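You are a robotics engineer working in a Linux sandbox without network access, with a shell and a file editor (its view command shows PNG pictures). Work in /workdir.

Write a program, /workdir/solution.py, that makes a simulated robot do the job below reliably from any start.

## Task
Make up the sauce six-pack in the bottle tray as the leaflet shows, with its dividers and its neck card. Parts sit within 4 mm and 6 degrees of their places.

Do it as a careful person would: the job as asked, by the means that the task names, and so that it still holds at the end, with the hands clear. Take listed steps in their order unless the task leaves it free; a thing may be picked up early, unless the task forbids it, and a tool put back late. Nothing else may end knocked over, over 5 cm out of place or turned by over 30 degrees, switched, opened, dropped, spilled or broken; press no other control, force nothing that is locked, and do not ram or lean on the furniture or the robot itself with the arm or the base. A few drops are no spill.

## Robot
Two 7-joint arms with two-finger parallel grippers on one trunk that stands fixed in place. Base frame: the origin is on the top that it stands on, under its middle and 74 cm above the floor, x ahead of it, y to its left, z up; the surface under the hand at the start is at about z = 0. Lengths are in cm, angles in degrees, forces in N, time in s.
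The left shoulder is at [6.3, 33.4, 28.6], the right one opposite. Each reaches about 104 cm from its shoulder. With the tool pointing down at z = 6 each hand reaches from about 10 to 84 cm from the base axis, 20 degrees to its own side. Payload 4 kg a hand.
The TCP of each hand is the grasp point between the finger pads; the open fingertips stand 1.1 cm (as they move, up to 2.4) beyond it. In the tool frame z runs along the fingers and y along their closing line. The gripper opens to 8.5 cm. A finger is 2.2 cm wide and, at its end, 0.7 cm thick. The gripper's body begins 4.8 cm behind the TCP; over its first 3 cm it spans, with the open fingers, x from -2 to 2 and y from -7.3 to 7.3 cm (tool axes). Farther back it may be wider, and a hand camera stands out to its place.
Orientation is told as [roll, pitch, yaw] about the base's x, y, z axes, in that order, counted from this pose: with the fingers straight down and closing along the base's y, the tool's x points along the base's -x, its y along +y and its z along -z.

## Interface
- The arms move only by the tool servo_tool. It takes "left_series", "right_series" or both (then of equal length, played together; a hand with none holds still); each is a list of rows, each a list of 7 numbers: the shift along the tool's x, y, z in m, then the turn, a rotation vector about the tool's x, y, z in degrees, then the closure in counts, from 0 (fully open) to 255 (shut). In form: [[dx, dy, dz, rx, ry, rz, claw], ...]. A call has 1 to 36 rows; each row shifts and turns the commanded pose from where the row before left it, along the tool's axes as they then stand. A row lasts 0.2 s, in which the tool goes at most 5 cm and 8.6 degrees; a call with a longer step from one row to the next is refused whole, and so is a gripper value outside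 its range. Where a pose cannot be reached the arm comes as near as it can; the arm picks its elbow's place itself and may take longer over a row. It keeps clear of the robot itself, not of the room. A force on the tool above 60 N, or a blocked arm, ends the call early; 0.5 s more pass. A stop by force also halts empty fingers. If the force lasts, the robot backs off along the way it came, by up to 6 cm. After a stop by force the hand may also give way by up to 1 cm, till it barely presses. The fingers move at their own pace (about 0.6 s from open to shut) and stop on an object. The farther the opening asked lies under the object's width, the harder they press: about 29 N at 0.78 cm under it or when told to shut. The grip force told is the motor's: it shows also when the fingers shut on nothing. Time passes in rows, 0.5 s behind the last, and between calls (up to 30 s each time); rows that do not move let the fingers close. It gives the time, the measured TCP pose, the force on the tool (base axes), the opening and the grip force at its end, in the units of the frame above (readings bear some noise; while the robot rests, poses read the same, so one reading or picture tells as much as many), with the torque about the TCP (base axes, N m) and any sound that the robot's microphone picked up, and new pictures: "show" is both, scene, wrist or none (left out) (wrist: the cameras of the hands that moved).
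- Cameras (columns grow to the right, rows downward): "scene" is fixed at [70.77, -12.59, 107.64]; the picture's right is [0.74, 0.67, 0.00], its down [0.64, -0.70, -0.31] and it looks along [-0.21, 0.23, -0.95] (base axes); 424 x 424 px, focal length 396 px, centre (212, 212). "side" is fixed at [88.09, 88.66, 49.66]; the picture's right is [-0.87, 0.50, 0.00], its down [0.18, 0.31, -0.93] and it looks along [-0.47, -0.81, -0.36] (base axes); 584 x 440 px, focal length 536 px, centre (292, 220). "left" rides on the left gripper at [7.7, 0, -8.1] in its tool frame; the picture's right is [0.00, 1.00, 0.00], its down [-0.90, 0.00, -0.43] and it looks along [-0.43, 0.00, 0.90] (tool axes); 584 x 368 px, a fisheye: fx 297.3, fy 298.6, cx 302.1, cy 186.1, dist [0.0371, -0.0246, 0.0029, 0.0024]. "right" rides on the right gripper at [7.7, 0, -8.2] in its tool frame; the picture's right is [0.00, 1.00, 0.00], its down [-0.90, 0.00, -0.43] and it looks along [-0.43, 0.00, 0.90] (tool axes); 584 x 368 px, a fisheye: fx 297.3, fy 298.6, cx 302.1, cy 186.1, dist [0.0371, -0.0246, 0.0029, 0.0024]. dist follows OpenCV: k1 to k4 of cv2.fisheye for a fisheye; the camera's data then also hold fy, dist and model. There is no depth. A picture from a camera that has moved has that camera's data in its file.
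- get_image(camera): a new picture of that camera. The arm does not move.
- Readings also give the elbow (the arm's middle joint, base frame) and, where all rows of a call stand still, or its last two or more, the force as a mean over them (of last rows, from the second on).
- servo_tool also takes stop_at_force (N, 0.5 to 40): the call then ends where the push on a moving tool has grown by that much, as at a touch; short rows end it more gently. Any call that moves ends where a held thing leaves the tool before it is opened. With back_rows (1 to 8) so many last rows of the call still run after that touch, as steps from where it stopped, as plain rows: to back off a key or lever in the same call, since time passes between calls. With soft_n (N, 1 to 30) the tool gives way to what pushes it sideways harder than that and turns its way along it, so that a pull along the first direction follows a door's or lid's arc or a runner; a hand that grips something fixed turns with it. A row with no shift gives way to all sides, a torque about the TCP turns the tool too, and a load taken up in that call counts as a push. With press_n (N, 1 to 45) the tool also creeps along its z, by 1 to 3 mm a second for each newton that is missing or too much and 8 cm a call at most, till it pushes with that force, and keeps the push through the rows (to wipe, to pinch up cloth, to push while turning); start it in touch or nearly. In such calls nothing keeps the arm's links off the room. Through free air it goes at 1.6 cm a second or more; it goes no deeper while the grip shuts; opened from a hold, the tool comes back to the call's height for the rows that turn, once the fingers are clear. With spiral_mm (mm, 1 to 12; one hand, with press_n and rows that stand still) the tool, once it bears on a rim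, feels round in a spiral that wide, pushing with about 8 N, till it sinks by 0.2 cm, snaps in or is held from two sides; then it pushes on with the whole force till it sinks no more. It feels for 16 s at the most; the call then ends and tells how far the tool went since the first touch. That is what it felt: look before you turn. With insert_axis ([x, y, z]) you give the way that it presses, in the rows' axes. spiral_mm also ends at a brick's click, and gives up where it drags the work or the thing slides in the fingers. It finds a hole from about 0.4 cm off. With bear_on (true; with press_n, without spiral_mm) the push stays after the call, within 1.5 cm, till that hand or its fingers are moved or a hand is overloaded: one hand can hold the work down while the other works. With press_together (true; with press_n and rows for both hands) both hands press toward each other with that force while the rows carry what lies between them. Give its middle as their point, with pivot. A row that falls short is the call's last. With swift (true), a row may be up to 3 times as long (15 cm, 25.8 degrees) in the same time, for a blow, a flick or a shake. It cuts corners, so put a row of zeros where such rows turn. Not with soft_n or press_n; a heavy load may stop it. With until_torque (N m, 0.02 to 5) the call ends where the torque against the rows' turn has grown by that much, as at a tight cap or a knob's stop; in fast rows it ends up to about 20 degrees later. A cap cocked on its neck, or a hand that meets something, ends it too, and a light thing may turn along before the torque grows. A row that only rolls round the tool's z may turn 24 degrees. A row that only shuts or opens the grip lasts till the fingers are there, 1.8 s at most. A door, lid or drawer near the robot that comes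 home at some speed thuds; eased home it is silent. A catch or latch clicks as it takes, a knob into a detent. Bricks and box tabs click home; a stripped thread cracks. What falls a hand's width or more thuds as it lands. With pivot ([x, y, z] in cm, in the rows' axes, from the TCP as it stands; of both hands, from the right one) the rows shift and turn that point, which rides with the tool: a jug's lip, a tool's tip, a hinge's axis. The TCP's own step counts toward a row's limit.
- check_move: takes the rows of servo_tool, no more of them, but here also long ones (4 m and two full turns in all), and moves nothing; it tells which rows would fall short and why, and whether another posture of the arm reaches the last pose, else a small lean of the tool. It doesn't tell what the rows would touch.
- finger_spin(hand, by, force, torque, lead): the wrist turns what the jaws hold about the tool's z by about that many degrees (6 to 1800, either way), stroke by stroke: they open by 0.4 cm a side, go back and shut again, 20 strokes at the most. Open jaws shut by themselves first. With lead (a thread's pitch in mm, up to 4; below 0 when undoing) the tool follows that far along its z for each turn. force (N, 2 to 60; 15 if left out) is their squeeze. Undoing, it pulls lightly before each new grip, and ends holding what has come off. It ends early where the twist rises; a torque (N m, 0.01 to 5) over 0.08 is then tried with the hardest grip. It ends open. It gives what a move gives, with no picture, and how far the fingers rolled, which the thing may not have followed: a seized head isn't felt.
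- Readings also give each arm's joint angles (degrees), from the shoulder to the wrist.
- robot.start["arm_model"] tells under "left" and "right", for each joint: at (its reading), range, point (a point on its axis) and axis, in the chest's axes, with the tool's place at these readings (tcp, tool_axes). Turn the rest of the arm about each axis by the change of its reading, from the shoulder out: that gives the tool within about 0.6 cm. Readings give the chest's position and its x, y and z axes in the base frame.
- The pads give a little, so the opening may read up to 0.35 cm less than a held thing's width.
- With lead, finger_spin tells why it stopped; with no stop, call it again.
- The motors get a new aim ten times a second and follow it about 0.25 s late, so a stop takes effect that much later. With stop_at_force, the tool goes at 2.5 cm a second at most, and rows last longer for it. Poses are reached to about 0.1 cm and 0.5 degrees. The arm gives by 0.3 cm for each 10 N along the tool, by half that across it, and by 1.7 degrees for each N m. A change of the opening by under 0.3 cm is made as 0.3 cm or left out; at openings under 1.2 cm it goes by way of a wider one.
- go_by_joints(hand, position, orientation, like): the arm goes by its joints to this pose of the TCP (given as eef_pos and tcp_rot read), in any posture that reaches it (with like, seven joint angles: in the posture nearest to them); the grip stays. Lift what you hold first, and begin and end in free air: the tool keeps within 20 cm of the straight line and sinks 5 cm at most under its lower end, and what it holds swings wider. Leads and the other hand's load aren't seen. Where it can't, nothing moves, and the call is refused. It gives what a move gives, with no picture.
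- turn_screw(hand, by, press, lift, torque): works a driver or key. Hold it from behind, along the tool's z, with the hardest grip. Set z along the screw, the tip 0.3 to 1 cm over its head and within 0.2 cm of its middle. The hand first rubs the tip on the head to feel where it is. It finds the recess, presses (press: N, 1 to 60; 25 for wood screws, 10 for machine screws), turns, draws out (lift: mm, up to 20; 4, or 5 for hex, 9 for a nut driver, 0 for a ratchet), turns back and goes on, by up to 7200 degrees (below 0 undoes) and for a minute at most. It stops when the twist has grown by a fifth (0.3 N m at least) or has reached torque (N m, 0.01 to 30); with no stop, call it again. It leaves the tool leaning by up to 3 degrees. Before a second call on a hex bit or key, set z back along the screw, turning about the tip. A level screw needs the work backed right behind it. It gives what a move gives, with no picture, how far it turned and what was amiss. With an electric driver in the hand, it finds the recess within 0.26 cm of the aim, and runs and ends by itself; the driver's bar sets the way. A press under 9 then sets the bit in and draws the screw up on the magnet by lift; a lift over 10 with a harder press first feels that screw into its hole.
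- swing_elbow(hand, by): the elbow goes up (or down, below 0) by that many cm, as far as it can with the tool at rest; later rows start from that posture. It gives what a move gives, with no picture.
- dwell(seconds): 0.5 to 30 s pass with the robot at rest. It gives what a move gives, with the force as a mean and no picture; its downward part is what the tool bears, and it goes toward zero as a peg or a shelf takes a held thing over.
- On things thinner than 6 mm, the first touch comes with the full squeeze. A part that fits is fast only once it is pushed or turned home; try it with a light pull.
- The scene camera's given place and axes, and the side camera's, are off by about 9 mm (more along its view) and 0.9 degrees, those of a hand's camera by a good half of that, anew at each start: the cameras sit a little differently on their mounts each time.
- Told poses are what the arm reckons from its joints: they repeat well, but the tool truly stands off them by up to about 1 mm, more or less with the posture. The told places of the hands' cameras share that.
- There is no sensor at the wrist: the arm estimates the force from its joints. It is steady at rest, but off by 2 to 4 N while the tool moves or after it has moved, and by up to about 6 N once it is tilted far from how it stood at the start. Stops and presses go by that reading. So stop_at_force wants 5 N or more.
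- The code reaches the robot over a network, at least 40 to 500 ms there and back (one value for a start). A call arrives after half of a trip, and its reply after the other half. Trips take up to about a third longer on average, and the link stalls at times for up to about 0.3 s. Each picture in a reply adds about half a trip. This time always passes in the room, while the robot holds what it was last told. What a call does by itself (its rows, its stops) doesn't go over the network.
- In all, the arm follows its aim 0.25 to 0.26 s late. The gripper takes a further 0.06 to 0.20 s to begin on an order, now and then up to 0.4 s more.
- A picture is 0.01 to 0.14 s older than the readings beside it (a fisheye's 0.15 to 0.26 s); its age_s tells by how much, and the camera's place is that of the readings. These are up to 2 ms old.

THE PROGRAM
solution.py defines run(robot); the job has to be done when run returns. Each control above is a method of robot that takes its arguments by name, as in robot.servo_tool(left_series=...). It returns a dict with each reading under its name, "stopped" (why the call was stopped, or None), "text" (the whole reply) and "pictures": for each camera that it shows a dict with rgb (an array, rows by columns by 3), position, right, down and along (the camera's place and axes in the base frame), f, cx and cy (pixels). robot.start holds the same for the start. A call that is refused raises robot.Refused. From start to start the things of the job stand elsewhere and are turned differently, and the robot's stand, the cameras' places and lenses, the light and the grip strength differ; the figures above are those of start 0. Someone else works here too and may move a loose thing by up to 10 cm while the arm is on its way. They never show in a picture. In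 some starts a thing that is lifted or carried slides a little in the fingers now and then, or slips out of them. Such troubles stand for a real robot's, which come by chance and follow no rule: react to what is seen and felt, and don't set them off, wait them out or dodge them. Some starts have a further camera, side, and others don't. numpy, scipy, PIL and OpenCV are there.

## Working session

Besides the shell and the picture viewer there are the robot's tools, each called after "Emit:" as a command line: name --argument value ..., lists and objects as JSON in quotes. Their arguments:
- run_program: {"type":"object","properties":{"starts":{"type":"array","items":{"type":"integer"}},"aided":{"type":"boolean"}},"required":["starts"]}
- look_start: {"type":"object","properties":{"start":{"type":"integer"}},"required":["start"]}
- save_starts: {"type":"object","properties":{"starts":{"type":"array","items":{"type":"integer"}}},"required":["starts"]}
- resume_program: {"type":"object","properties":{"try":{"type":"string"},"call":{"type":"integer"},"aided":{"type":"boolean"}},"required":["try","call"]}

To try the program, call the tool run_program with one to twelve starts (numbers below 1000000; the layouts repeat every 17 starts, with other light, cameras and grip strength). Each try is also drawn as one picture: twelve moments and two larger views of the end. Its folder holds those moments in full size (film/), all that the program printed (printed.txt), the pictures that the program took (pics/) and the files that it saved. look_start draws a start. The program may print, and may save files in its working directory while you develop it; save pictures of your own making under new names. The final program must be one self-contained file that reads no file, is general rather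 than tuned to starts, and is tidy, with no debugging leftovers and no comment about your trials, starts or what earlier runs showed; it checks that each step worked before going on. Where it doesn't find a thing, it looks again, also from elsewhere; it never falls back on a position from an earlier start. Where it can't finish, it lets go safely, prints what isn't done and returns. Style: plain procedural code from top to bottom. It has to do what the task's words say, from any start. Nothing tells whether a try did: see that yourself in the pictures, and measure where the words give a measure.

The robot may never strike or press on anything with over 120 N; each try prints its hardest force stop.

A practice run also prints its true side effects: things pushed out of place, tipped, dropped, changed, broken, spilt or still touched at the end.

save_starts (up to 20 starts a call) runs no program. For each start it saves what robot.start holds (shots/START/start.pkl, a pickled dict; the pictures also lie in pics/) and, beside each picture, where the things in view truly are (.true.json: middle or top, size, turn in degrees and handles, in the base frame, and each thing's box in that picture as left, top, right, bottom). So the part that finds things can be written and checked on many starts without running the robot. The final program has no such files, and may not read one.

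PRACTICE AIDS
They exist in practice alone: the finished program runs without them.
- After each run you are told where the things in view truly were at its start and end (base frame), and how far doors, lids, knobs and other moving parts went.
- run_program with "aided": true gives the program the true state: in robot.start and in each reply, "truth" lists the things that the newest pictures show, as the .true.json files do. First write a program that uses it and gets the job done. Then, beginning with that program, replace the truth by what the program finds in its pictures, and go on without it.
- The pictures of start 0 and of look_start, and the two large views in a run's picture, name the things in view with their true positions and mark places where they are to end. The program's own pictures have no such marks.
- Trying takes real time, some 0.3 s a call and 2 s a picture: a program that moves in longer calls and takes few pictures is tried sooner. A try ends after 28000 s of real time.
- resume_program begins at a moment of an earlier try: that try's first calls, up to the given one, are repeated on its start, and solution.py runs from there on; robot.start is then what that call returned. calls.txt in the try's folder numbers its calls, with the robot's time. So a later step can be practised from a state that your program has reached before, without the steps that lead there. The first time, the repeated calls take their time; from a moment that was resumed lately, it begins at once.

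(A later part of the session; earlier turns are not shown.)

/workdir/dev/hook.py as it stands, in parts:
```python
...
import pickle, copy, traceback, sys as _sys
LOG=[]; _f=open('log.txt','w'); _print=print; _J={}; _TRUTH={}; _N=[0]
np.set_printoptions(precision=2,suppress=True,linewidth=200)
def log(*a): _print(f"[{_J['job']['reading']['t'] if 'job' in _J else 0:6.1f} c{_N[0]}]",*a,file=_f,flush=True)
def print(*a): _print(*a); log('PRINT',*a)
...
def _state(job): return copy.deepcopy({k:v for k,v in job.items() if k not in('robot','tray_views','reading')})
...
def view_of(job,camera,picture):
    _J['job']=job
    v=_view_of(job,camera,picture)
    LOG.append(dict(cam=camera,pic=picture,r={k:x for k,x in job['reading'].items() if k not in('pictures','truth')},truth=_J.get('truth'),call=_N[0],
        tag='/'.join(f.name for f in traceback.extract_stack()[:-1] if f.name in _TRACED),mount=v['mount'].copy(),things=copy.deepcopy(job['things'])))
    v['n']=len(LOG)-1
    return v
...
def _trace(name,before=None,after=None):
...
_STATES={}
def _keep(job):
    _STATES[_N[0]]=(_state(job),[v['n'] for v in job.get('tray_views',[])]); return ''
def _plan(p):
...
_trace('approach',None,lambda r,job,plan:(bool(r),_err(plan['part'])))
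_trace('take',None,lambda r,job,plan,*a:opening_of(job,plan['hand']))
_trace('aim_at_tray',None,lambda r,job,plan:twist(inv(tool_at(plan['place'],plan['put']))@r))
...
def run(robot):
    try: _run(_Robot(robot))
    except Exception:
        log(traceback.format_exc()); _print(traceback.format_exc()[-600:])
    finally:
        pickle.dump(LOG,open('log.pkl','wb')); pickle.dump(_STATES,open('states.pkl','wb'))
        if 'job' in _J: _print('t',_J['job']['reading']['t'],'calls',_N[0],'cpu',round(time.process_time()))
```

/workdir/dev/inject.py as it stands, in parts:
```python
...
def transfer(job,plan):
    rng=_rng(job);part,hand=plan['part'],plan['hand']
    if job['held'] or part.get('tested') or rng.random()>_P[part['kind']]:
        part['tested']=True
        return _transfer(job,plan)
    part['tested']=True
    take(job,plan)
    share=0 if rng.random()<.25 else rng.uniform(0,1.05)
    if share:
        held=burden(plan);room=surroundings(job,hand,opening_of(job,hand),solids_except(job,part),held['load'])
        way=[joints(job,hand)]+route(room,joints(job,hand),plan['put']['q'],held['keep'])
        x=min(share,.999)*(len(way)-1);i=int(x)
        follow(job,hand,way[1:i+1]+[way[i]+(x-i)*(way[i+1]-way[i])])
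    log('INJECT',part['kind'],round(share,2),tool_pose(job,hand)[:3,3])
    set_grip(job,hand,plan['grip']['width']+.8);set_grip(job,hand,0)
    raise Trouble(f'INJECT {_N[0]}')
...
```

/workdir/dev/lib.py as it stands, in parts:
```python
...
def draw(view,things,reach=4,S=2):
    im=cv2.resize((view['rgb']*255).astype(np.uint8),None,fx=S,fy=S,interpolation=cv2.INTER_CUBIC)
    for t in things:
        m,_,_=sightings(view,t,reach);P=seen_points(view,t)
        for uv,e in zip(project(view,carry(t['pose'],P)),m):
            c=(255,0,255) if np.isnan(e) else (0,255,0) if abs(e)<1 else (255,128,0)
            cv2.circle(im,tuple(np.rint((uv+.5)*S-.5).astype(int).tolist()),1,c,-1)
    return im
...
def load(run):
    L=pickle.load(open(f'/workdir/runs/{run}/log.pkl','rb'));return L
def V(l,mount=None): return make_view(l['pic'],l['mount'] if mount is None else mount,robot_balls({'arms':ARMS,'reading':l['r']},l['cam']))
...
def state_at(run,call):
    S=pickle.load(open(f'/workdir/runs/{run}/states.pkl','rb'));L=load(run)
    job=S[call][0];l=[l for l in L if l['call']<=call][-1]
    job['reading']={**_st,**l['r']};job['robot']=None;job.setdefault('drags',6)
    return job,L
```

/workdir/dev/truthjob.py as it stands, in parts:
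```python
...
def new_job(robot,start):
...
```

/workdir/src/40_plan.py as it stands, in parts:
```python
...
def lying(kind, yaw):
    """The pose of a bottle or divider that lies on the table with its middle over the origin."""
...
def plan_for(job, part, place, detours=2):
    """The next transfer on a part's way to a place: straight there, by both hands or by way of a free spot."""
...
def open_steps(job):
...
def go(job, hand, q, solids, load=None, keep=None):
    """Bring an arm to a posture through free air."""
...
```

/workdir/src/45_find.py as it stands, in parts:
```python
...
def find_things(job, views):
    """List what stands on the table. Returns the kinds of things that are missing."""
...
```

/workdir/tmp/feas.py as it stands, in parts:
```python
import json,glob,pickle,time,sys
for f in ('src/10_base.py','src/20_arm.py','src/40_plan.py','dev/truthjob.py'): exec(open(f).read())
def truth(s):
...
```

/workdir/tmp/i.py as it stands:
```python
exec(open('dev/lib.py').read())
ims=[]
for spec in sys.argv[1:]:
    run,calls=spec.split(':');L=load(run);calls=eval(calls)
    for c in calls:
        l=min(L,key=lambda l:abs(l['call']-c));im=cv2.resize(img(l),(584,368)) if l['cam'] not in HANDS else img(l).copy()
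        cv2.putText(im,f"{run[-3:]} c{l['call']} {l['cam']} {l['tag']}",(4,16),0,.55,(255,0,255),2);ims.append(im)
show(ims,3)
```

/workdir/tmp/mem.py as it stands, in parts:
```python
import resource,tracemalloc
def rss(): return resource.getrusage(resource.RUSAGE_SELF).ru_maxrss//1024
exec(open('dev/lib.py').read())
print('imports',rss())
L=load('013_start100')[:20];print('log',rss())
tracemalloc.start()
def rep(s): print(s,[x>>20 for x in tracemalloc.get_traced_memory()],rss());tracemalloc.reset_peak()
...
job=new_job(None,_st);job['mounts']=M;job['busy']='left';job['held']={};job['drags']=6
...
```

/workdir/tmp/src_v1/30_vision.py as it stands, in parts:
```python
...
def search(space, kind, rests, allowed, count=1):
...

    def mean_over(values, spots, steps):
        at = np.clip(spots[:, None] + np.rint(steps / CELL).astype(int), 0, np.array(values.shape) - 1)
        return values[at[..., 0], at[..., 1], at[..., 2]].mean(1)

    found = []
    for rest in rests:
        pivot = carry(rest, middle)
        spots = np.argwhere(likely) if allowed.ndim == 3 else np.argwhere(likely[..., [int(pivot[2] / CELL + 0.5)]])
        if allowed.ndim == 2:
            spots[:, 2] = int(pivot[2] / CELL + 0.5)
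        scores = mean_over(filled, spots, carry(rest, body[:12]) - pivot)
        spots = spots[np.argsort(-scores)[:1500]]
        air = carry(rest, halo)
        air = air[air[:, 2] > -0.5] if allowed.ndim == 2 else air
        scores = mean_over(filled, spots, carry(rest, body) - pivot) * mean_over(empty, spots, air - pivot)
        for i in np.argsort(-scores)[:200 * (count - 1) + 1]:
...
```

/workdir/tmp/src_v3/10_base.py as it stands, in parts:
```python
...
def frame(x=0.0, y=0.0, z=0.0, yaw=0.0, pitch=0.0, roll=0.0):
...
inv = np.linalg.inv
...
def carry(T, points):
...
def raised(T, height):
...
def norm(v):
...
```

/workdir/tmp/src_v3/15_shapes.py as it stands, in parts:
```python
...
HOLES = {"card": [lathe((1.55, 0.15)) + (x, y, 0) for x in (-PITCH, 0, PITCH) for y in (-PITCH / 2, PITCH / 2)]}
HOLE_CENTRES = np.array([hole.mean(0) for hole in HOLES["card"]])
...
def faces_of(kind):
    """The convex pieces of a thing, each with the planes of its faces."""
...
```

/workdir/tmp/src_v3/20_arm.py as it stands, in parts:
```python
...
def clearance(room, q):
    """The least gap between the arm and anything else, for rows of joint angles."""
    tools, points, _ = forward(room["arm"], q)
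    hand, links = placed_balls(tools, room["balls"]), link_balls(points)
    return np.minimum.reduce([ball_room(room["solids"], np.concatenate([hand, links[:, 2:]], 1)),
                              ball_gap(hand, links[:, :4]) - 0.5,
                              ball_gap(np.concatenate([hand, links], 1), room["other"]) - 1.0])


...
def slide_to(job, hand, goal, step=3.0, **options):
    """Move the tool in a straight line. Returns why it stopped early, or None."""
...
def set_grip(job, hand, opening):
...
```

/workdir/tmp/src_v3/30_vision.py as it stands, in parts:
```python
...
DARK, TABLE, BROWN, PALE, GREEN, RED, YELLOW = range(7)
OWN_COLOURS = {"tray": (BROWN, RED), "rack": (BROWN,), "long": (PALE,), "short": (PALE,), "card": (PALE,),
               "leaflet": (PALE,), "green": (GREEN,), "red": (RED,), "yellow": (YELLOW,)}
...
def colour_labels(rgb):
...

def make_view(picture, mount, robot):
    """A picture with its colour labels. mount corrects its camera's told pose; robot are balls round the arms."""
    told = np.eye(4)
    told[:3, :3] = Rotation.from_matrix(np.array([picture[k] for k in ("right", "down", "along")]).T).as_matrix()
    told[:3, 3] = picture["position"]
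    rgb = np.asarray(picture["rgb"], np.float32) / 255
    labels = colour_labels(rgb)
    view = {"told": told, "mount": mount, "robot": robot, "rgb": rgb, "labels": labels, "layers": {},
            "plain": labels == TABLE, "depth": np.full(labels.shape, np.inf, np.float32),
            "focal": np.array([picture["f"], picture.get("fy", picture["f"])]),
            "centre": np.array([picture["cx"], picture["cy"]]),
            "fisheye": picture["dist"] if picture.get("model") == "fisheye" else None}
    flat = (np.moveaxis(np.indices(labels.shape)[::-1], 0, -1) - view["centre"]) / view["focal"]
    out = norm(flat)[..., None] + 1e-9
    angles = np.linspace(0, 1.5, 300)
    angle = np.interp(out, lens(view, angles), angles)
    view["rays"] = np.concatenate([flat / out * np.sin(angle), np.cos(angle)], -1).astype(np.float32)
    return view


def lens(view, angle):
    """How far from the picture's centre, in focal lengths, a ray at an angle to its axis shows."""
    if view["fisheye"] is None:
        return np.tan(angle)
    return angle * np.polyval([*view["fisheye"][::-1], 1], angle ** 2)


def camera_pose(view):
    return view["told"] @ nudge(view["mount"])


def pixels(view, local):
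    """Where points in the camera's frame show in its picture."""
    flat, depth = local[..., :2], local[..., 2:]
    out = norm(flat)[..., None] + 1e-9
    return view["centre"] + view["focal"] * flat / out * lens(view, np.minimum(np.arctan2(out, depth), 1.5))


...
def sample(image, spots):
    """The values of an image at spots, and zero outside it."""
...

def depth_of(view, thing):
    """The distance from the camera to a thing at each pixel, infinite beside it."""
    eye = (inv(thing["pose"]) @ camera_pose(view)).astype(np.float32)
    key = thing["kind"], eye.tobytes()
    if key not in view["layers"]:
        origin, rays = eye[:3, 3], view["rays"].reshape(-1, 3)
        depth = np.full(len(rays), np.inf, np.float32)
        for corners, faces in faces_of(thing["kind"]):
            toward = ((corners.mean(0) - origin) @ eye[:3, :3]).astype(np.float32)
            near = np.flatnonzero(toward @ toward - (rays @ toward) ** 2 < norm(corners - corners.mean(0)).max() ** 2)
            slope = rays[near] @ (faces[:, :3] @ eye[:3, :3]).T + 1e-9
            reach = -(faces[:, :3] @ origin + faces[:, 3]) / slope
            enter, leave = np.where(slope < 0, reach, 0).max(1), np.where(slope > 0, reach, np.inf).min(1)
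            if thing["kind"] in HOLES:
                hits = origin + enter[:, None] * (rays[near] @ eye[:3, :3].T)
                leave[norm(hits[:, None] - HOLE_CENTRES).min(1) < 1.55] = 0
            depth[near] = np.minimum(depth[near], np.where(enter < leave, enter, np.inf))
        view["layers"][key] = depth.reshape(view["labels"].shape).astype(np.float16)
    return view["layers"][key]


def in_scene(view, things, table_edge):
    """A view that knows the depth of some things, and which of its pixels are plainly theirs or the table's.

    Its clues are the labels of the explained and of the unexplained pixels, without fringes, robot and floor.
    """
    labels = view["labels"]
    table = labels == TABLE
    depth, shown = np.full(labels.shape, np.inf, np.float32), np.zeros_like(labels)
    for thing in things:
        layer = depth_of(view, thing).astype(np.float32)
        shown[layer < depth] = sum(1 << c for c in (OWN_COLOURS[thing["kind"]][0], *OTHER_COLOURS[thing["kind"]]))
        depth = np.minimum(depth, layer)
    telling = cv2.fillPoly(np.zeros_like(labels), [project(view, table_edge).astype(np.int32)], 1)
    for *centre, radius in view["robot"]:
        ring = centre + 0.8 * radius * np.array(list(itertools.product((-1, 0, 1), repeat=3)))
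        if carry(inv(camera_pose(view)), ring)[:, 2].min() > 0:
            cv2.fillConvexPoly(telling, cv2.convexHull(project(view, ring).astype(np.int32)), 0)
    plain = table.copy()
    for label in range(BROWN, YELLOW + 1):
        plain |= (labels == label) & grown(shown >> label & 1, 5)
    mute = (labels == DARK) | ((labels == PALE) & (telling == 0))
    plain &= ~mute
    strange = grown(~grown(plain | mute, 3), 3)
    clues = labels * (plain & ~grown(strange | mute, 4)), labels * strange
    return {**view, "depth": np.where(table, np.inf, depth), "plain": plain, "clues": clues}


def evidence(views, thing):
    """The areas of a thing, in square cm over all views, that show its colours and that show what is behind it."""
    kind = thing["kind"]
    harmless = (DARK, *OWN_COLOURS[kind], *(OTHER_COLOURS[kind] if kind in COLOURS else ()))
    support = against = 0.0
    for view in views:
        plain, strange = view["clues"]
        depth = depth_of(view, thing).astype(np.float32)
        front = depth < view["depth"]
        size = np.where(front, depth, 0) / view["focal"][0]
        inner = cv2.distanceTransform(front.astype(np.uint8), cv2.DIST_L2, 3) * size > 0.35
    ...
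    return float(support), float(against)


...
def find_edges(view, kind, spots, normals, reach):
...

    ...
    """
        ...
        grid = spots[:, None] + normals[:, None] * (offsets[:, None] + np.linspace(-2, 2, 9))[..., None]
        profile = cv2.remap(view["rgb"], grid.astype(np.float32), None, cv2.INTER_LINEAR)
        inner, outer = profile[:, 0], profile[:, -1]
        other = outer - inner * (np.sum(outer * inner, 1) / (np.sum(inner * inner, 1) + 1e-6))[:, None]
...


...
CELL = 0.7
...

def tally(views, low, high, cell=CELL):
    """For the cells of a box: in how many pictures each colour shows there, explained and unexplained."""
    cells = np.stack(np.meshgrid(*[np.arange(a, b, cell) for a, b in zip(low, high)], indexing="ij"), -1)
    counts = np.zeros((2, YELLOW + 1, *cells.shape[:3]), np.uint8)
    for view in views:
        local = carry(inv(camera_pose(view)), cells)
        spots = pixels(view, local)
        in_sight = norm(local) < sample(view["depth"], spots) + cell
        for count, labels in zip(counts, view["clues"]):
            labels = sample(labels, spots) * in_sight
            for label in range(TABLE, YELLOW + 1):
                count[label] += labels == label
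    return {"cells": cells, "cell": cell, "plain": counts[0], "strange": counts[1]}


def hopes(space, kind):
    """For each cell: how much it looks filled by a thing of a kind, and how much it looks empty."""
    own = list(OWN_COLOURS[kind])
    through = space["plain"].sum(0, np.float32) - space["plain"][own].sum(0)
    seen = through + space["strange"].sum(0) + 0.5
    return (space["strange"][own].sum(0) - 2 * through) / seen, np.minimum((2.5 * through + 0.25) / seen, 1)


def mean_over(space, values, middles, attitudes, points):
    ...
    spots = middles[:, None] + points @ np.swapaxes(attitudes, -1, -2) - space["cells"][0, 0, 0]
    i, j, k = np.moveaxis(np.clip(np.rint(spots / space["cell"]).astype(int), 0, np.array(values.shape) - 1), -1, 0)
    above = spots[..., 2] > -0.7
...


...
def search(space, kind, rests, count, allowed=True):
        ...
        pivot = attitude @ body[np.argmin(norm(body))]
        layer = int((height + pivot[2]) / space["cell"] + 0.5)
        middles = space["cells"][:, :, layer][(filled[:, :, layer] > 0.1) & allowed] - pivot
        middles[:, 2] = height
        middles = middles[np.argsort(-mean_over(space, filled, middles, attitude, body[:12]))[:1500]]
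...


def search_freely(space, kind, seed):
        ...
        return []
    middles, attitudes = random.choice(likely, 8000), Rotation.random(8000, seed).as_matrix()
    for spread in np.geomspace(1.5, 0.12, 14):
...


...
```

View /workdir/tmp/m.png

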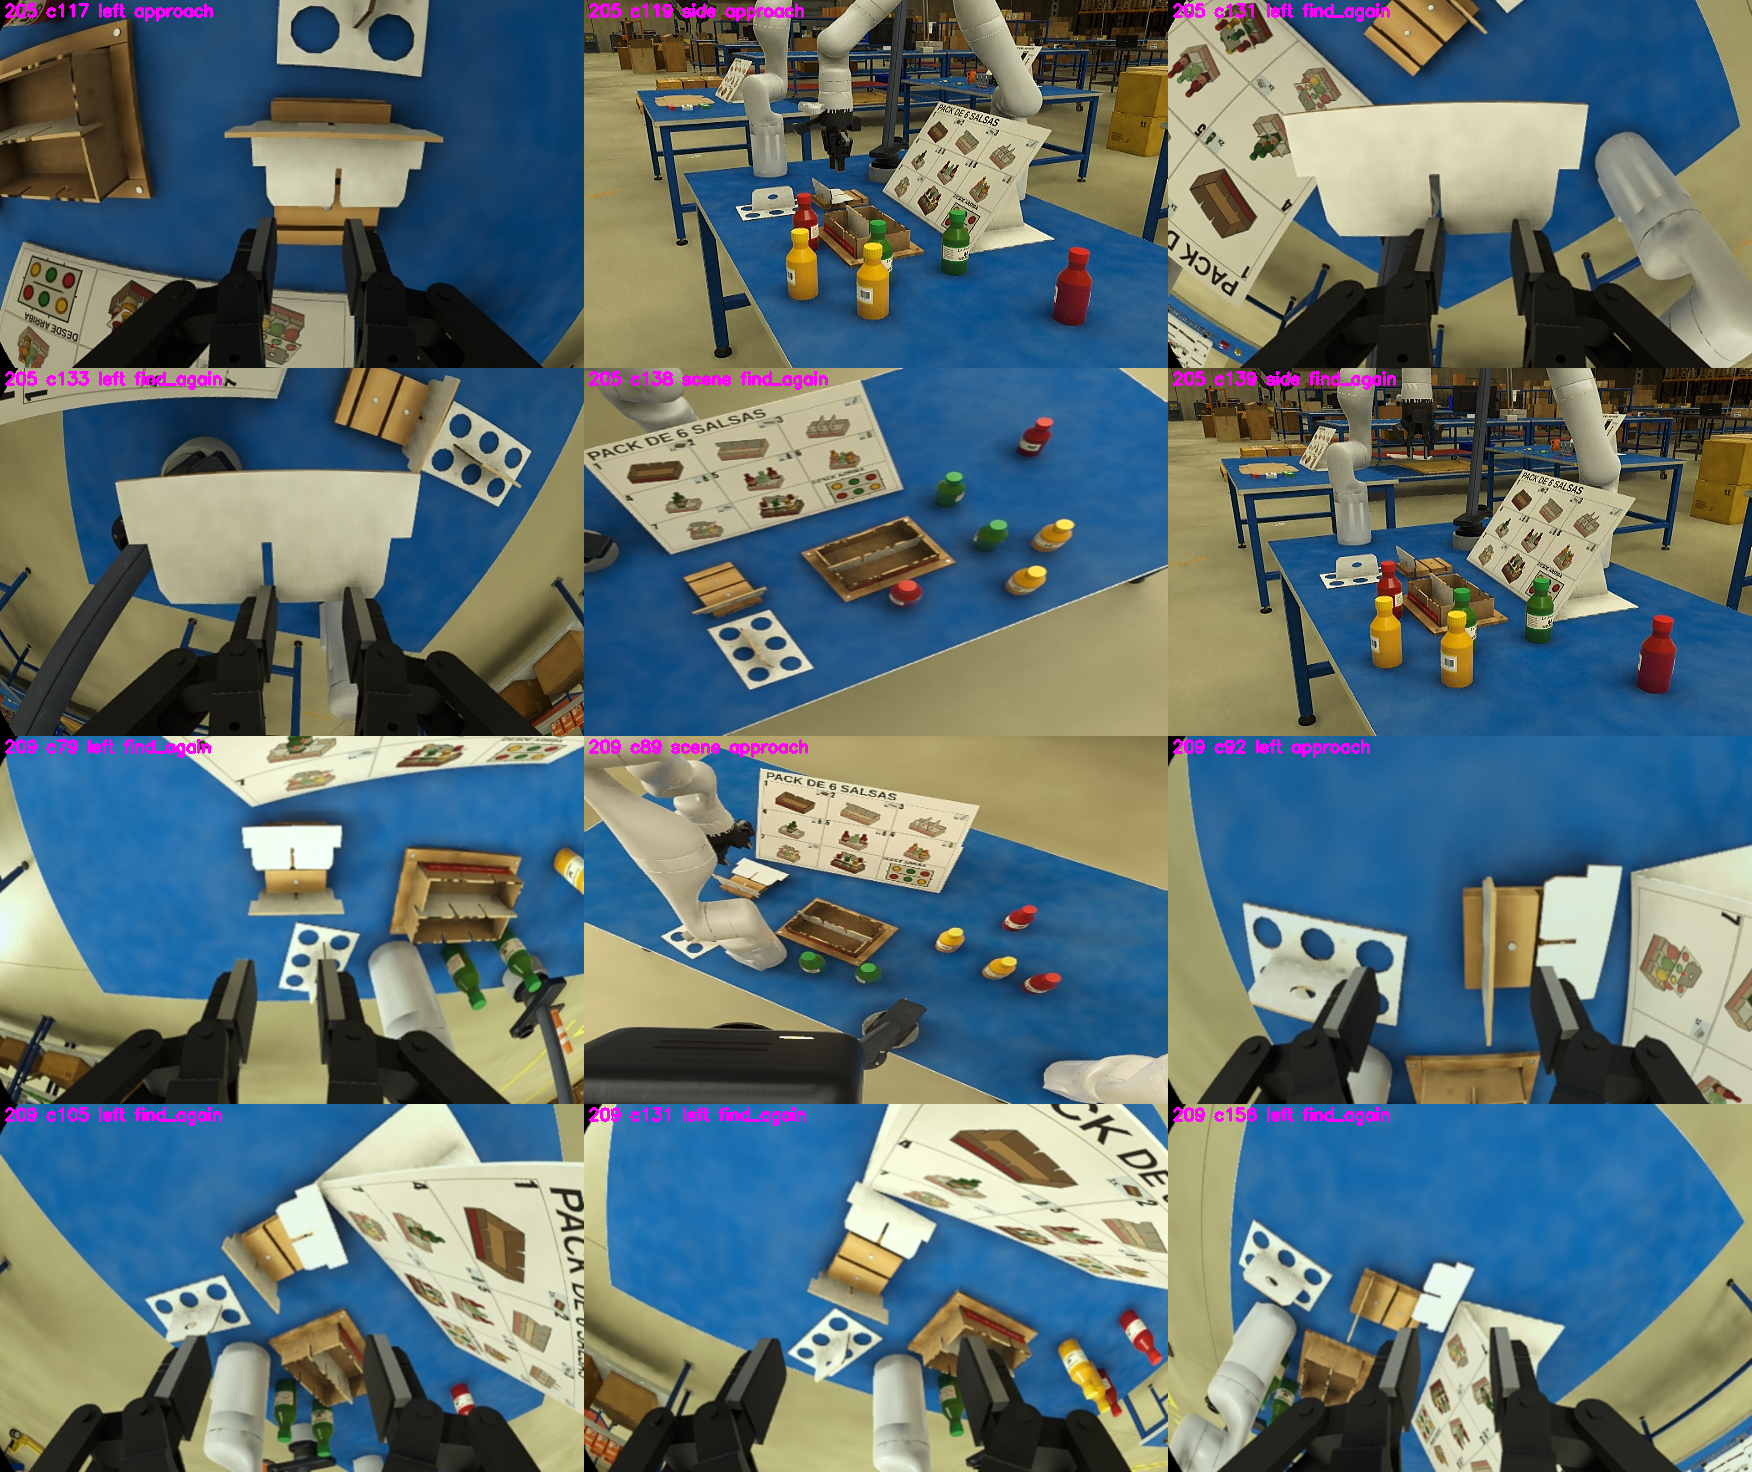

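```bash
cd /workdir && python - <<'EOF'
def edit(p,*pairs):
    s=open(p).read()
    for a,b in pairs:
        assert s.count(a)==1,(p,s.count(a),a)
        s=s.replace(a,b)
    open(p,'w').write(s)
open('/workdir/dev/ed.py','w').write('''def edit(p,*pairs):
    p='/workdir/'+p;s=open(p).read()
    for a,b in pairs:
        assert s.count(a)==1,(p,s.count(a),a)
        s=s.replace(a,b)
    open(p,'w').write(s)
def between(p,a,b,new):
    p='/workdir/'+p;s=open(p).read();i=s.index(a);j=s.index(b,i)
    open(p,'w').write(s[:i]+new+s[j:])
''')
exec(open('/workdir/dev/ed.py').read())
between('src/30_vision.py','def make_view(','def camera_pose(','''def make_view(picture, mount, robot):
    """A picture with its colour labels. mount corrects its camera's told pose; robot are balls round the arms."""
    told = np.eye(4)
    told[:3, :3] = Rotation.from_matrix(np.array([picture[k] for k in ("right", "down", "along")]).T).as_matrix()
    told[:3, 3] = picture["position"]
    rgb = np.asarray(picture["rgb"], np.uint8)
    labels = colour_labels(rgb / np.float32(255))
    optics = {"focal": (picture["f"], picture.get("fy", picture["f"])), "centre": (picture["cx"], picture["cy"]),
              "fisheye": tuple(picture["dist"]) if picture.get("model") == "fisheye" else None}
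    return {"told": told, "mount": mount, "robot": robot, "rgb": rgb, "labels": labels, "layers": {},
            "plain": labels == TABLE, "depth": np.broadcast_to(np.inf, labels.shape),
            "rays": rays_of(labels.shape, **optics), **optics}


def lens(fisheye, angle):
    """How far from the picture's centre, in focal lengths, a ray at an angle to its axis shows."""
    return np.tan(angle) if fisheye is None else angle * np.polyval([*fisheye[::-1], 1], angle ** 2)


@functools.lru_cache(4)
def rays_of(shape, focal, centre, fisheye):
    """The direction of each pixel, row by row, in the camera's frame."""
    flat = (np.indices(shape)[::-1].reshape(2, -1).T - centre) / focal
    out = norm(flat)[:, None] + 1e-9
    angles = np.linspace(0, 1.5, 300)
    angle = np.interp(out, lens(fisheye, angles), angles)
    return np.c_[flat / out * np.sin(angle), np.cos(angle)].astype(np.float32)


''')
between('src/30_vision.py','def depth_of(','def in_scene(','''def cast_rays(rays, eye, kind):
    """The rays from an eye, given in a thing's frame, that meet the thing, and how far they go."""
    origin, depth = eye[:3, 3], np.full(len(rays), np.inf, np.float32)
    for corners, faces in faces_of(kind):
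        toward = ((corners.mean(0) - origin) @ eye[:3, :3]).astype(np.float32)
        near = np.flatnonzero(toward @ toward - (rays @ toward) ** 2 < norm(corners - corners.mean(0)).max() ** 2)
        for batch in np.array_split(near, len(near) // 10000 + 1):
            slope = rays[batch] @ (faces[:, :3] @ eye[:3, :3]).T + 1e-9
            reach = -(faces[:, :3] @ origin + faces[:, 3]) / slope
            enter, leave = np.where(slope < 0, reach, 0).max(1), np.where(slope > 0, reach, np.inf).min(1)
            if kind in HOLES:
                hits = origin + enter[:, None] * (rays[batch] @ eye[:3, :3].T)
                leave[norm(hits[:, None] - HOLE_CENTRES).min(1) < 1.55] = 0
            depth[batch] = np.minimum(depth[batch], np.where(enter < leave, enter, np.inf))
    met = np.flatnonzero(depth < np.inf)
    return met.astype(np.int32), depth[met].astype(np.float16)


def depth_of(view, thing):
    """The distance from the camera to a thing at each pixel, infinite beside it."""
    eye = (inv(thing["pose"]) @ camera_pose(view)).astype(np.float32)
    key = thing["kind"], eye.tobytes()
    if key not in view["layers"]:
        view["layers"][key] = cast_rays(view["rays"], eye, thing["kind"])
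    depth = np.full(view["labels"].shape, np.inf, np.float32)
    np.put(depth, *view["layers"][key])
    return depth


''')
edit('src/30_vision.py',
('''    return view["centre"] + view["focal"] * flat / out * lens(view, np.minimum(np.arctan2(out, depth), 1.5))''',
 '''    return view["centre"] + view["focal"] * flat / out * lens(view["fisheye"], np.minimum(np.arctan2(out, depth), 1.5))'''),
('''        layer = depth_of(view, thing).astype(np.float32)
''','''        layer = depth_of(view, thing)
'''),
('''        depth = depth_of(view, thing).astype(np.float32)
''','''        depth = depth_of(view, thing)
'''),
('''        profile = cv2.remap(view["rgb"], grid.astype(np.float32), None, cv2.INTER_LINEAR)
''','''        profile = cv2.remap(view["rgb"], grid.astype(np.float32), None, cv2.INTER_LINEAR) / 255
'''),
('''    cells = np.stack(np.meshgrid(*[np.arange(a, b, cell) for a, b in zip(low, high)], indexing="ij"), -1)
    counts = np.zeros((2, YELLOW + 1, *cells.shape[:3]), np.uint8)
    for view in views:
        local = carry(inv(camera_pose(view)), cells)
''','''    marks = [np.arange(a, b, CELL, dtype=np.float32) for a, b in zip(low, high)]
    cells = np.stack(np.meshgrid(*marks, indexing="ij", copy=False), -1)
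    counts = np.zeros((2, YELLOW + 1, *cells.shape[:3]), np.uint8)
    for view, row in itertools.product(views, range(len(cells))):
        local = carry(inv(camera_pose(view)), cells[row])
'''),
('''sample(view["depth"], spots) + cell
''','''sample(view["depth"], spots) + CELL
'''),
('''                count[label] += labels == label
    return {"cells": cells, "cell": cell, "plain"''','''                count[label, row] += labels == label
    return {"cells": cells, "plain"'''),
('def tally(views, low, high, cell=CELL):','def tally(views, low, high):'),
('''    through = space["plain"].sum(0, np.float32) - space["plain"][own].sum(0)
    seen = through + space["strange"].sum(0) + 0.5
    return (space["strange"][own].sum(0) - 2 * through) / seen, np.minimum((2.5 * through + 0.25) / seen, 1)
''','''    through = space["plain"].sum(0, np.float32) - sum(space["plain"][label] for label in own)
    seen = through + sum(space["strange"]) + 0.5
    filled = (sum(space["strange"][label] for label in own) - 2 * through) / seen
    return filled, np.minimum((2.5 * through + 0.25) / seen, 1)
'''),
('''    own = list(OWN_COLOURS[kind])
''','''    own = OWN_COLOURS[kind]
'''),
('np.rint(spots / space["cell"])','np.rint(spots / CELL)'),
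('/ space["cell"] + 0.5)','/ CELL + 0.5)'),
('''        middles = space["cells"][:, :, layer][(filled[:, :, layer] > 0.1) & allowed] - pivot
''','''        middles = space["cells"][:, :, layer][(filled[:, :, layer] > 0.1) & allowed] - pivot
'''),
('''    middles, attitudes = random.choice(likely, 8000),''','''    middles, attitudes = random.choice(likely, 8000),'''),
)
edit('src/20_arm.py',
('''    """The least gap between the arm and anything else, for rows of joint angles."""
''','''    """The least gap between the arm and anything else, for rows of joint angles."""
    if len(q) > 300:
        return np.concatenate([clearance(room, half) for half in np.array_split(q, 2)])
'''))
edit('dev/hook.py',
("LOG=[]; _f=","LOG=[]; _lf=open('log.pkl','wb'); _sf=open('states.pkl','wb'); _f="),
("    LOG.append(dict(cam=camera,","    LOG.append(0); pickle.dump([dict(cam=camera,"),
("things=copy.deepcopy(job['things'])))","things=job['things'])],_lf); _lf.flush()"),
("    _STATES[_N[0]]=(_state(job),[v['n'] for v in job.get('tray_views',[])]); return ''","    pickle.dump({_N[0]:(_state(job),[v['n'] for v in job.get('tray_views',[])])},_sf); _sf.flush(); return ''"),
("        pickle.dump(LOG,open('log.pkl','wb')); pickle.dump(_STATES,open('states.pkl','wb'))\n","        import resource\n"),
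("'cpu',round(time.process_time()))","'cpu',round(time.process_time()),'MB',resource.getrusage(resource.RUSAGE_SELF).ru_maxrss//1024)"),
("_trace('take',None,","_trace('set_grip',None,lambda r,job,hand,o:(hand,o,r))\n_trace('take',None,"))
edit('dev/lib.py',
("""    L=pickle.load(open(f'/workdir/runs/{run}/log.pkl','rb'));return L""","""    return sum(stream(f'/workdir/runs/{run}/log.pkl'),[])
def stream(p):
    f=open(p,'rb')
    while True:
        try: yield pickle.load(f)
        except (EOFError,pickle.UnpicklingError): return"""),
("S=pickle.load(open(f'/workdir/runs/{run}/states.pkl','rb'));L=load(run)","S={k:v for d in stream(f'/workdir/runs/{run}/states.pkl') for k,v in d.items()};L=load(run)"),
("(view['rgb']*255).astype(np.uint8)","view['rgb']"))
edit('dev/inject.py',("set_grip(job,hand,plan['grip']['width']+.8);set_grip(job,hand,0)","set_grip(job,hand,plan['grip']['width']+.8);slide_to(job,hand,raised(job['aim'][hand],4));set_grip(job,hand,0)"))
EOF
sed -i "s/L=load('013_start100')\[:20\]/L=pickle.load(open('tmp\/L20.pkl','rb'))/" tmp/mem.py; python -c "
import pickle;pickle.dump(pickle.load(open('runs/013_start100/log.pkl','rb'))[:20],open('tmp/L20.pkl','wb'))"
cat >> tmp/mem.py <<'EOF'
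t=[t for t in job['things'] if t['kind']=='green'][0];t['pose']=frame(30,-20)@lying('green',20)
plan_for(job,t,open_steps(job)[3][1]);rep('lying bottle')
EOF
time OMP_NUM_THREADS=1 python tmp/mem.py
```

```text
imports 88
log 101
views 12 [12, 25] 135
find_things [15, 132] 264
fit_cameras [18, 27] 264
plan [18, 31] 264
plan bottle [18, 33] 264
locate [24, 138] 266
lying bottle [24, 40] 266
real	0m36.161s
user	0m35.667s
sys	0m0.244s
```

```bash
cd /workdir && cat > tmp/mem2.py <<'EOF'
import resource,tracemalloc
exec(open('dev/lib.py').read())
L=pickle.load(open('tmp/L20.pkl','rb'));tracemalloc.start();P={}
def wrap(n):
    f=globals()[n]
    def g(*a,**k):
        b=tracemalloc.get_traced_memory()[0];tracemalloc.reset_peak();t=time.process_time();r=f(*a,**k);p=P.setdefault(n,[0,0,0])
        p[0]=max(p[0],tracemalloc.get_traced_memory()[1]-b>>20);p[1]=max(p[1],b>>20);p[2]+=round(time.process_time()-t,1);return r
    globals()[n]=g
for n in ('tally','hopes','mean_over','table_edge_in','vacant','in_scene','fit'): wrap(n)
n=min(i for i,l in enumerate(L) if l['things'])
M={c:np.zeros(6) for c in ('left','right','scene','side')}
vs=[V(l,M[l['cam']]) for l in L[:n]]
job=new_job(None,_st);job['mounts']=M;job['busy']='left';job['held']={};job['drags']=6
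find_things(job,vs);print(P)
EOF
OMP_NUM_THREADS=1 python tmp/mem2.py
```

```text
{'table_edge_in': [4, 12, 0.0], 'in_scene': [7, 72, 0.0], 'tally': [42, 29, 4.2], 'vacant': [10, 74, 0.0], 'hopes': [32, 74, 0.0], 'mean_over': [8, 87, 0.0], 'fit': [2, 74, 3.9000000000000017]}
```

```bash
cd /workdir; (OMP_NUM_THREADS=1 python tmp/a.py > tmp/f1.txt 2>&1; OMP_NUM_THREADS=1 python tmp/l.py >> tmp/f1.txt 2>&1) & OMP_NUM_THREADS=1 python tmp/c.py 0 > tmp/f2.txt 2>&1; wait; cut -c1-130 tmp/f1.txt tmp/f2.txt; ls dev; cat dev/e5.py 2>/dev/null | head -50
```

```text
008_start0 63 1 True card [40.06  4.88 12.5 ] lean 0 err [ 0.06 -0.12  0.  ] tilt 0 1.9
008_start11 24 1 True short [17.68 10.85  3.5 ] lean 0 err [-0.12  0.05  0.  ] tilt 0 1.7
008_start11 31 1 True short [17.62 10.71  3.5 ] lean 0 err [-0.18  0.01  0.  ] tilt 1 1.6
008_start11 77 1 True card [38.99 24.8  12.5 ] lean 0 err [-0.01  0.1  -0.  ] tilt 1 1.5
009_start12 41 2 True green [37.02 -8.11  2.3 ] lean 90 err [ 0.02 -0.11  0.  ] tilt 90 1.4
009_start12 45 1 True yellow [19.89 -1.94  2.3 ] lean 90 err [-0.11 -0.04 -0.  ] tilt 90 1.4
009_start12 53 1 True green [39.81 -4.08  6.45] lean 0 err [ 0.01  0.02 -0.05] tilt 0 1.4
009_start15 23 1 True short [21.19 49.81  3.5 ] lean 0 err [0.09 0.01 0.  ] tilt 1 1.3
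009_start16 21 1 True long [20.2  24.99  3.2 ] lean 0 err [ 0.2  -0.01 -0.  ] tilt 0 1.5
009_start19 26 1 True short [19.67 22.57  3.2 ] lean 0 err [-0.03  0.07 -0.  ] tilt 0 1.4
009_start2 26 1 True short [20.21 22.42  3.2 ] lean 0 err [ 0.21  0.02 -0.  ] tilt 0 0.9
009_start20 41 1 True green [54.65 37.99  2.3 ] lean 90 err [0.05 0.09 0.  ] tilt 90 1.4
009_start20 49 1 True green [54.67 25.14  6.45] lean 0 err [-0.03  0.04 -0.05] tilt 0 1.4
009_start20 59 1 True red [51.39 41.34  2.3 ] lean 90 err [-0.11  0.04  0.  ] tilt 90 1.4
009_start21 19 1 True long [14.94 -7.93  3.5 ] lean 0 err [-0.06  0.07  0.  ] tilt 5 1.6
009_start21 60 1 True yellow [76.58 14.99  6.45] lean 0 err [-0.02  0.09 -0.05] tilt 0 1.3
009_start3 45 1 True red [51.24 30.22  2.3 ] lean 90 err [ 0.04 -0.08 -0.  ] tilt 90 1.4
009_start5 26 1 True short [19.66 22.41  3.2 ] lean 0 err [-0.04  0.01 -0.  ] tilt 0 1.6
009_start5 61 1 True short [23.8  49.88  2.49] lean 90 err [-0.1  -0.02  0.29] tilt 90 1.7
runs/012_start19 88 yellow [0.31 0.05] 46 0.94
runs/013_start105 71 red [ 0.09 -0.05] 21 0.49
176 rms [0.09 0.09] count 49.30113636363637 share 0.9067994497487208
008_start0 12 [] tr0.1/0 le0.1/-0 ca0.1/-0 gr0.3 gr0.1 re0.1 re0.1 ye0.2 ye0.1 sh0.1/0 sh0.0/0 lo0.0/-0 7s
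008_start0 10 [] tr0.1/0 le0.2/-0 ca0.1/0 gr0.1 gr0.2 re0.0 re0.1 ye0.1 ye0.2 sh0.0/0 sh0.0/0 lo0.0/-0 5s
008_start11 12 [] tr0.2/0 le0.3/-0 ca0.2/0 gr0.2 gr0.2 re0.2 re0.2 ye0.2 ye0.1 sh0.2/0 sh0.2/-0 lo0.3/-0 6s
008_start11 10 [] tr0.2/0 le0.3/-0 ca0.2/0 gr0.2 gr0.2 re0.2 re0.2 ye0.1 ye0.1 sh0.1/0 sh0.2/-0 lo0.3/-0 5s
009_start12 12 [] tr0.1/0 le0.1/0 ca0.4/-0 gr0.1 gr0.1 re0.2 re0.1 ye0.1 ye0.1 lo0.2/0 sh0.3/0 sh0.3/0 6s
009_start12 10 [] tr0.1/0 le0.0/0 ca0.3/-0 gr0.1 gr0.1 re0.1 re0.1 ye0.1 ye0.2 lo0.2/-0 sh0.2/-0 sh0.3/0 5s
009_start16 12 [] tr0.1/-0 le0.1/0 ca0.1/-0 gr0.1 gr0.2 re0.1 re0.2 ye0.1 ye0.2 lo0.1/-0 sh0.1/-0 sh0.1/0 6s
009_start16 10 [] tr0.1/0 le0.1/0 ca0.1/-0 gr0.1 gr0.2 re0.1 re0.2 ye0.1 ye0.2 lo0.1/-0 sh0.1/-0 sh0.1/0 5s
009_start18 12 [] tr0.1/-0 le0.2/-1 ca0.1/0 gr0.0 gr0.1 re2.1 re0.1 ye0.1 ye1.7 sh0.1/-0 sh0.0/-0 lo0.2/0 6s
009_start18 10 [] tr0.1/-0 le0.1/-1 ca0.1/0 gr0.0 gr0.1 re0.2 re0.0 ye0.1 ye0.0 sh0.1/-0 sh0.0/-0 lo0.2/0 5s
009_start2 12 [] tr0.0/0 le0.2/0 ca0.2/0 gr0.2 gr0.2 re0.1 re0.1 ye0.1 ye0.0 lo0.2/0 sh0.2/0 sh0.2/0 6s
009_start2 10 [] tr0.0/0 le0.2/0 ca0.3/1 gr0.2 gr0.2 re0.1 re0.1 ye0.1 ye0.0 lo0.2/0 sh0.2/0 sh0.2/0 5s
009_start21 12 [] tr0.1/0 le0.1/1 ca0.0/-0 gr0.1 gr0.2 re0.1 re0.0 ye0.0 ye0.2 sh0.2/0 sh0.0/0 lo0.0/-0 6s
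009_start21 10 [] tr0.1/0 le0.2/0 ca0.1/0 gr0.1 gr0.2 re0.1 re0.0 ye0.0 ye0.1 sh0.1/-0 sh0.0/0 lo0.1/-0 6s
009_start4 12 [] tr0.2/0 le0.1/0 ca0.1/-0 gr0.2 gr0.2 re0.2 re0.2 ye0.1 ye0.2 sh0.1/0 sh0.2/0 lo0.2/-0 6s
009_start4 10 [] tr0.2/0 le0.1/0 ca0.1/-0 gr0.2 gr0.1 re0.2 re0.2 ye0.1 ye0.0 sh0.1/-0 sh0.2/0 lo0.2/-0 5s
aided.py
base.py
cam.py
e1.py
e2.py
e3.py
e4.py
e5.py
e6.py
e7.py
ed.py
hook.py
inject.py
kin.py
lib.py
mont.py
sim.py
sum.py
truthjob.py
def run(robot):
    init(robot)
    h='right'
    def show(tag):
        r=S['r'];print(tag,r['t'],r[h+'_eef_pos'],r[h+'_tcp_rot'],r[h+'_ft_force'],r[h+'_joint angles'])
    def rows(rs,tag):
        S['r']=robot.servo_tool(right_series=[list(r)+[0] for r in rs]);show(tag)
    jmove(robot,h,[40,0,25],rpy(0,0,0));show('j')
    Z=[0]*6
    rows([Z],'zero');rows([Z]*3,'zero')
    for k in range(2):
        rows([[0,0,.04,0,0,0]]*3,'down12');rows([Z],'zero');rows([Z]*3,'zero')
        rows([[0,0,-.04,0,0,0]]*3,'up12');rows([Z],'zero');rows([Z]*3,'zero')
    for k in range(4): rows([[.0005,0,0,0,0,0]],'x-.05')
    for k in range(4): rows([[-.0005,0,0,0,0,0]],'x+.05')
    for k in range(4): rows([[0,.0005,0,0,0,0]],'y+.05')
    for k in range(3): rows([[0,0,0,0,0,.2]],'rz.2')
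    for k in range(3): rows([[0,0,0,0,.2,0]],'ry.2')
    for k in range(3): rows([[0,0,0,0,-.2,0]],'ry-.2')
    # look at the right hand
    for yaw,c in ((0,0),(0,160),(0,255),(-90,0),(-90,160),(-90,255)):
        jmove(robot,h,[45,0,25],rpy(0,0,yaw));grip(robot,h,c)
        p,R=view((45,0,35),30,-90,-60)
        if c==0 and yaw==0: jmove(robot,'left',p,R)
        snap(robot,'left','hand')
    jmove(robot,h,[45,-30,30],rpy(0,0,0))
    jmove(robot,'left',[40,30,30],rpy(0,0,0))
    for yaw,ti,d in ((0,0,20),(90,0,20),(90,-35,18),(0,-35,18),(0,20,20)):
        p,R=view((56,-2.1,8),d,yaw,ti)
        p0,R_=pose(h)
        jmove(robot,h,[p[0],p[1],25],R)
        jmove(robot,h,p,R);snap(robot,h,'bottle')
        jmove(robot,h,[p[0],p[1],25],R)
    save()
```

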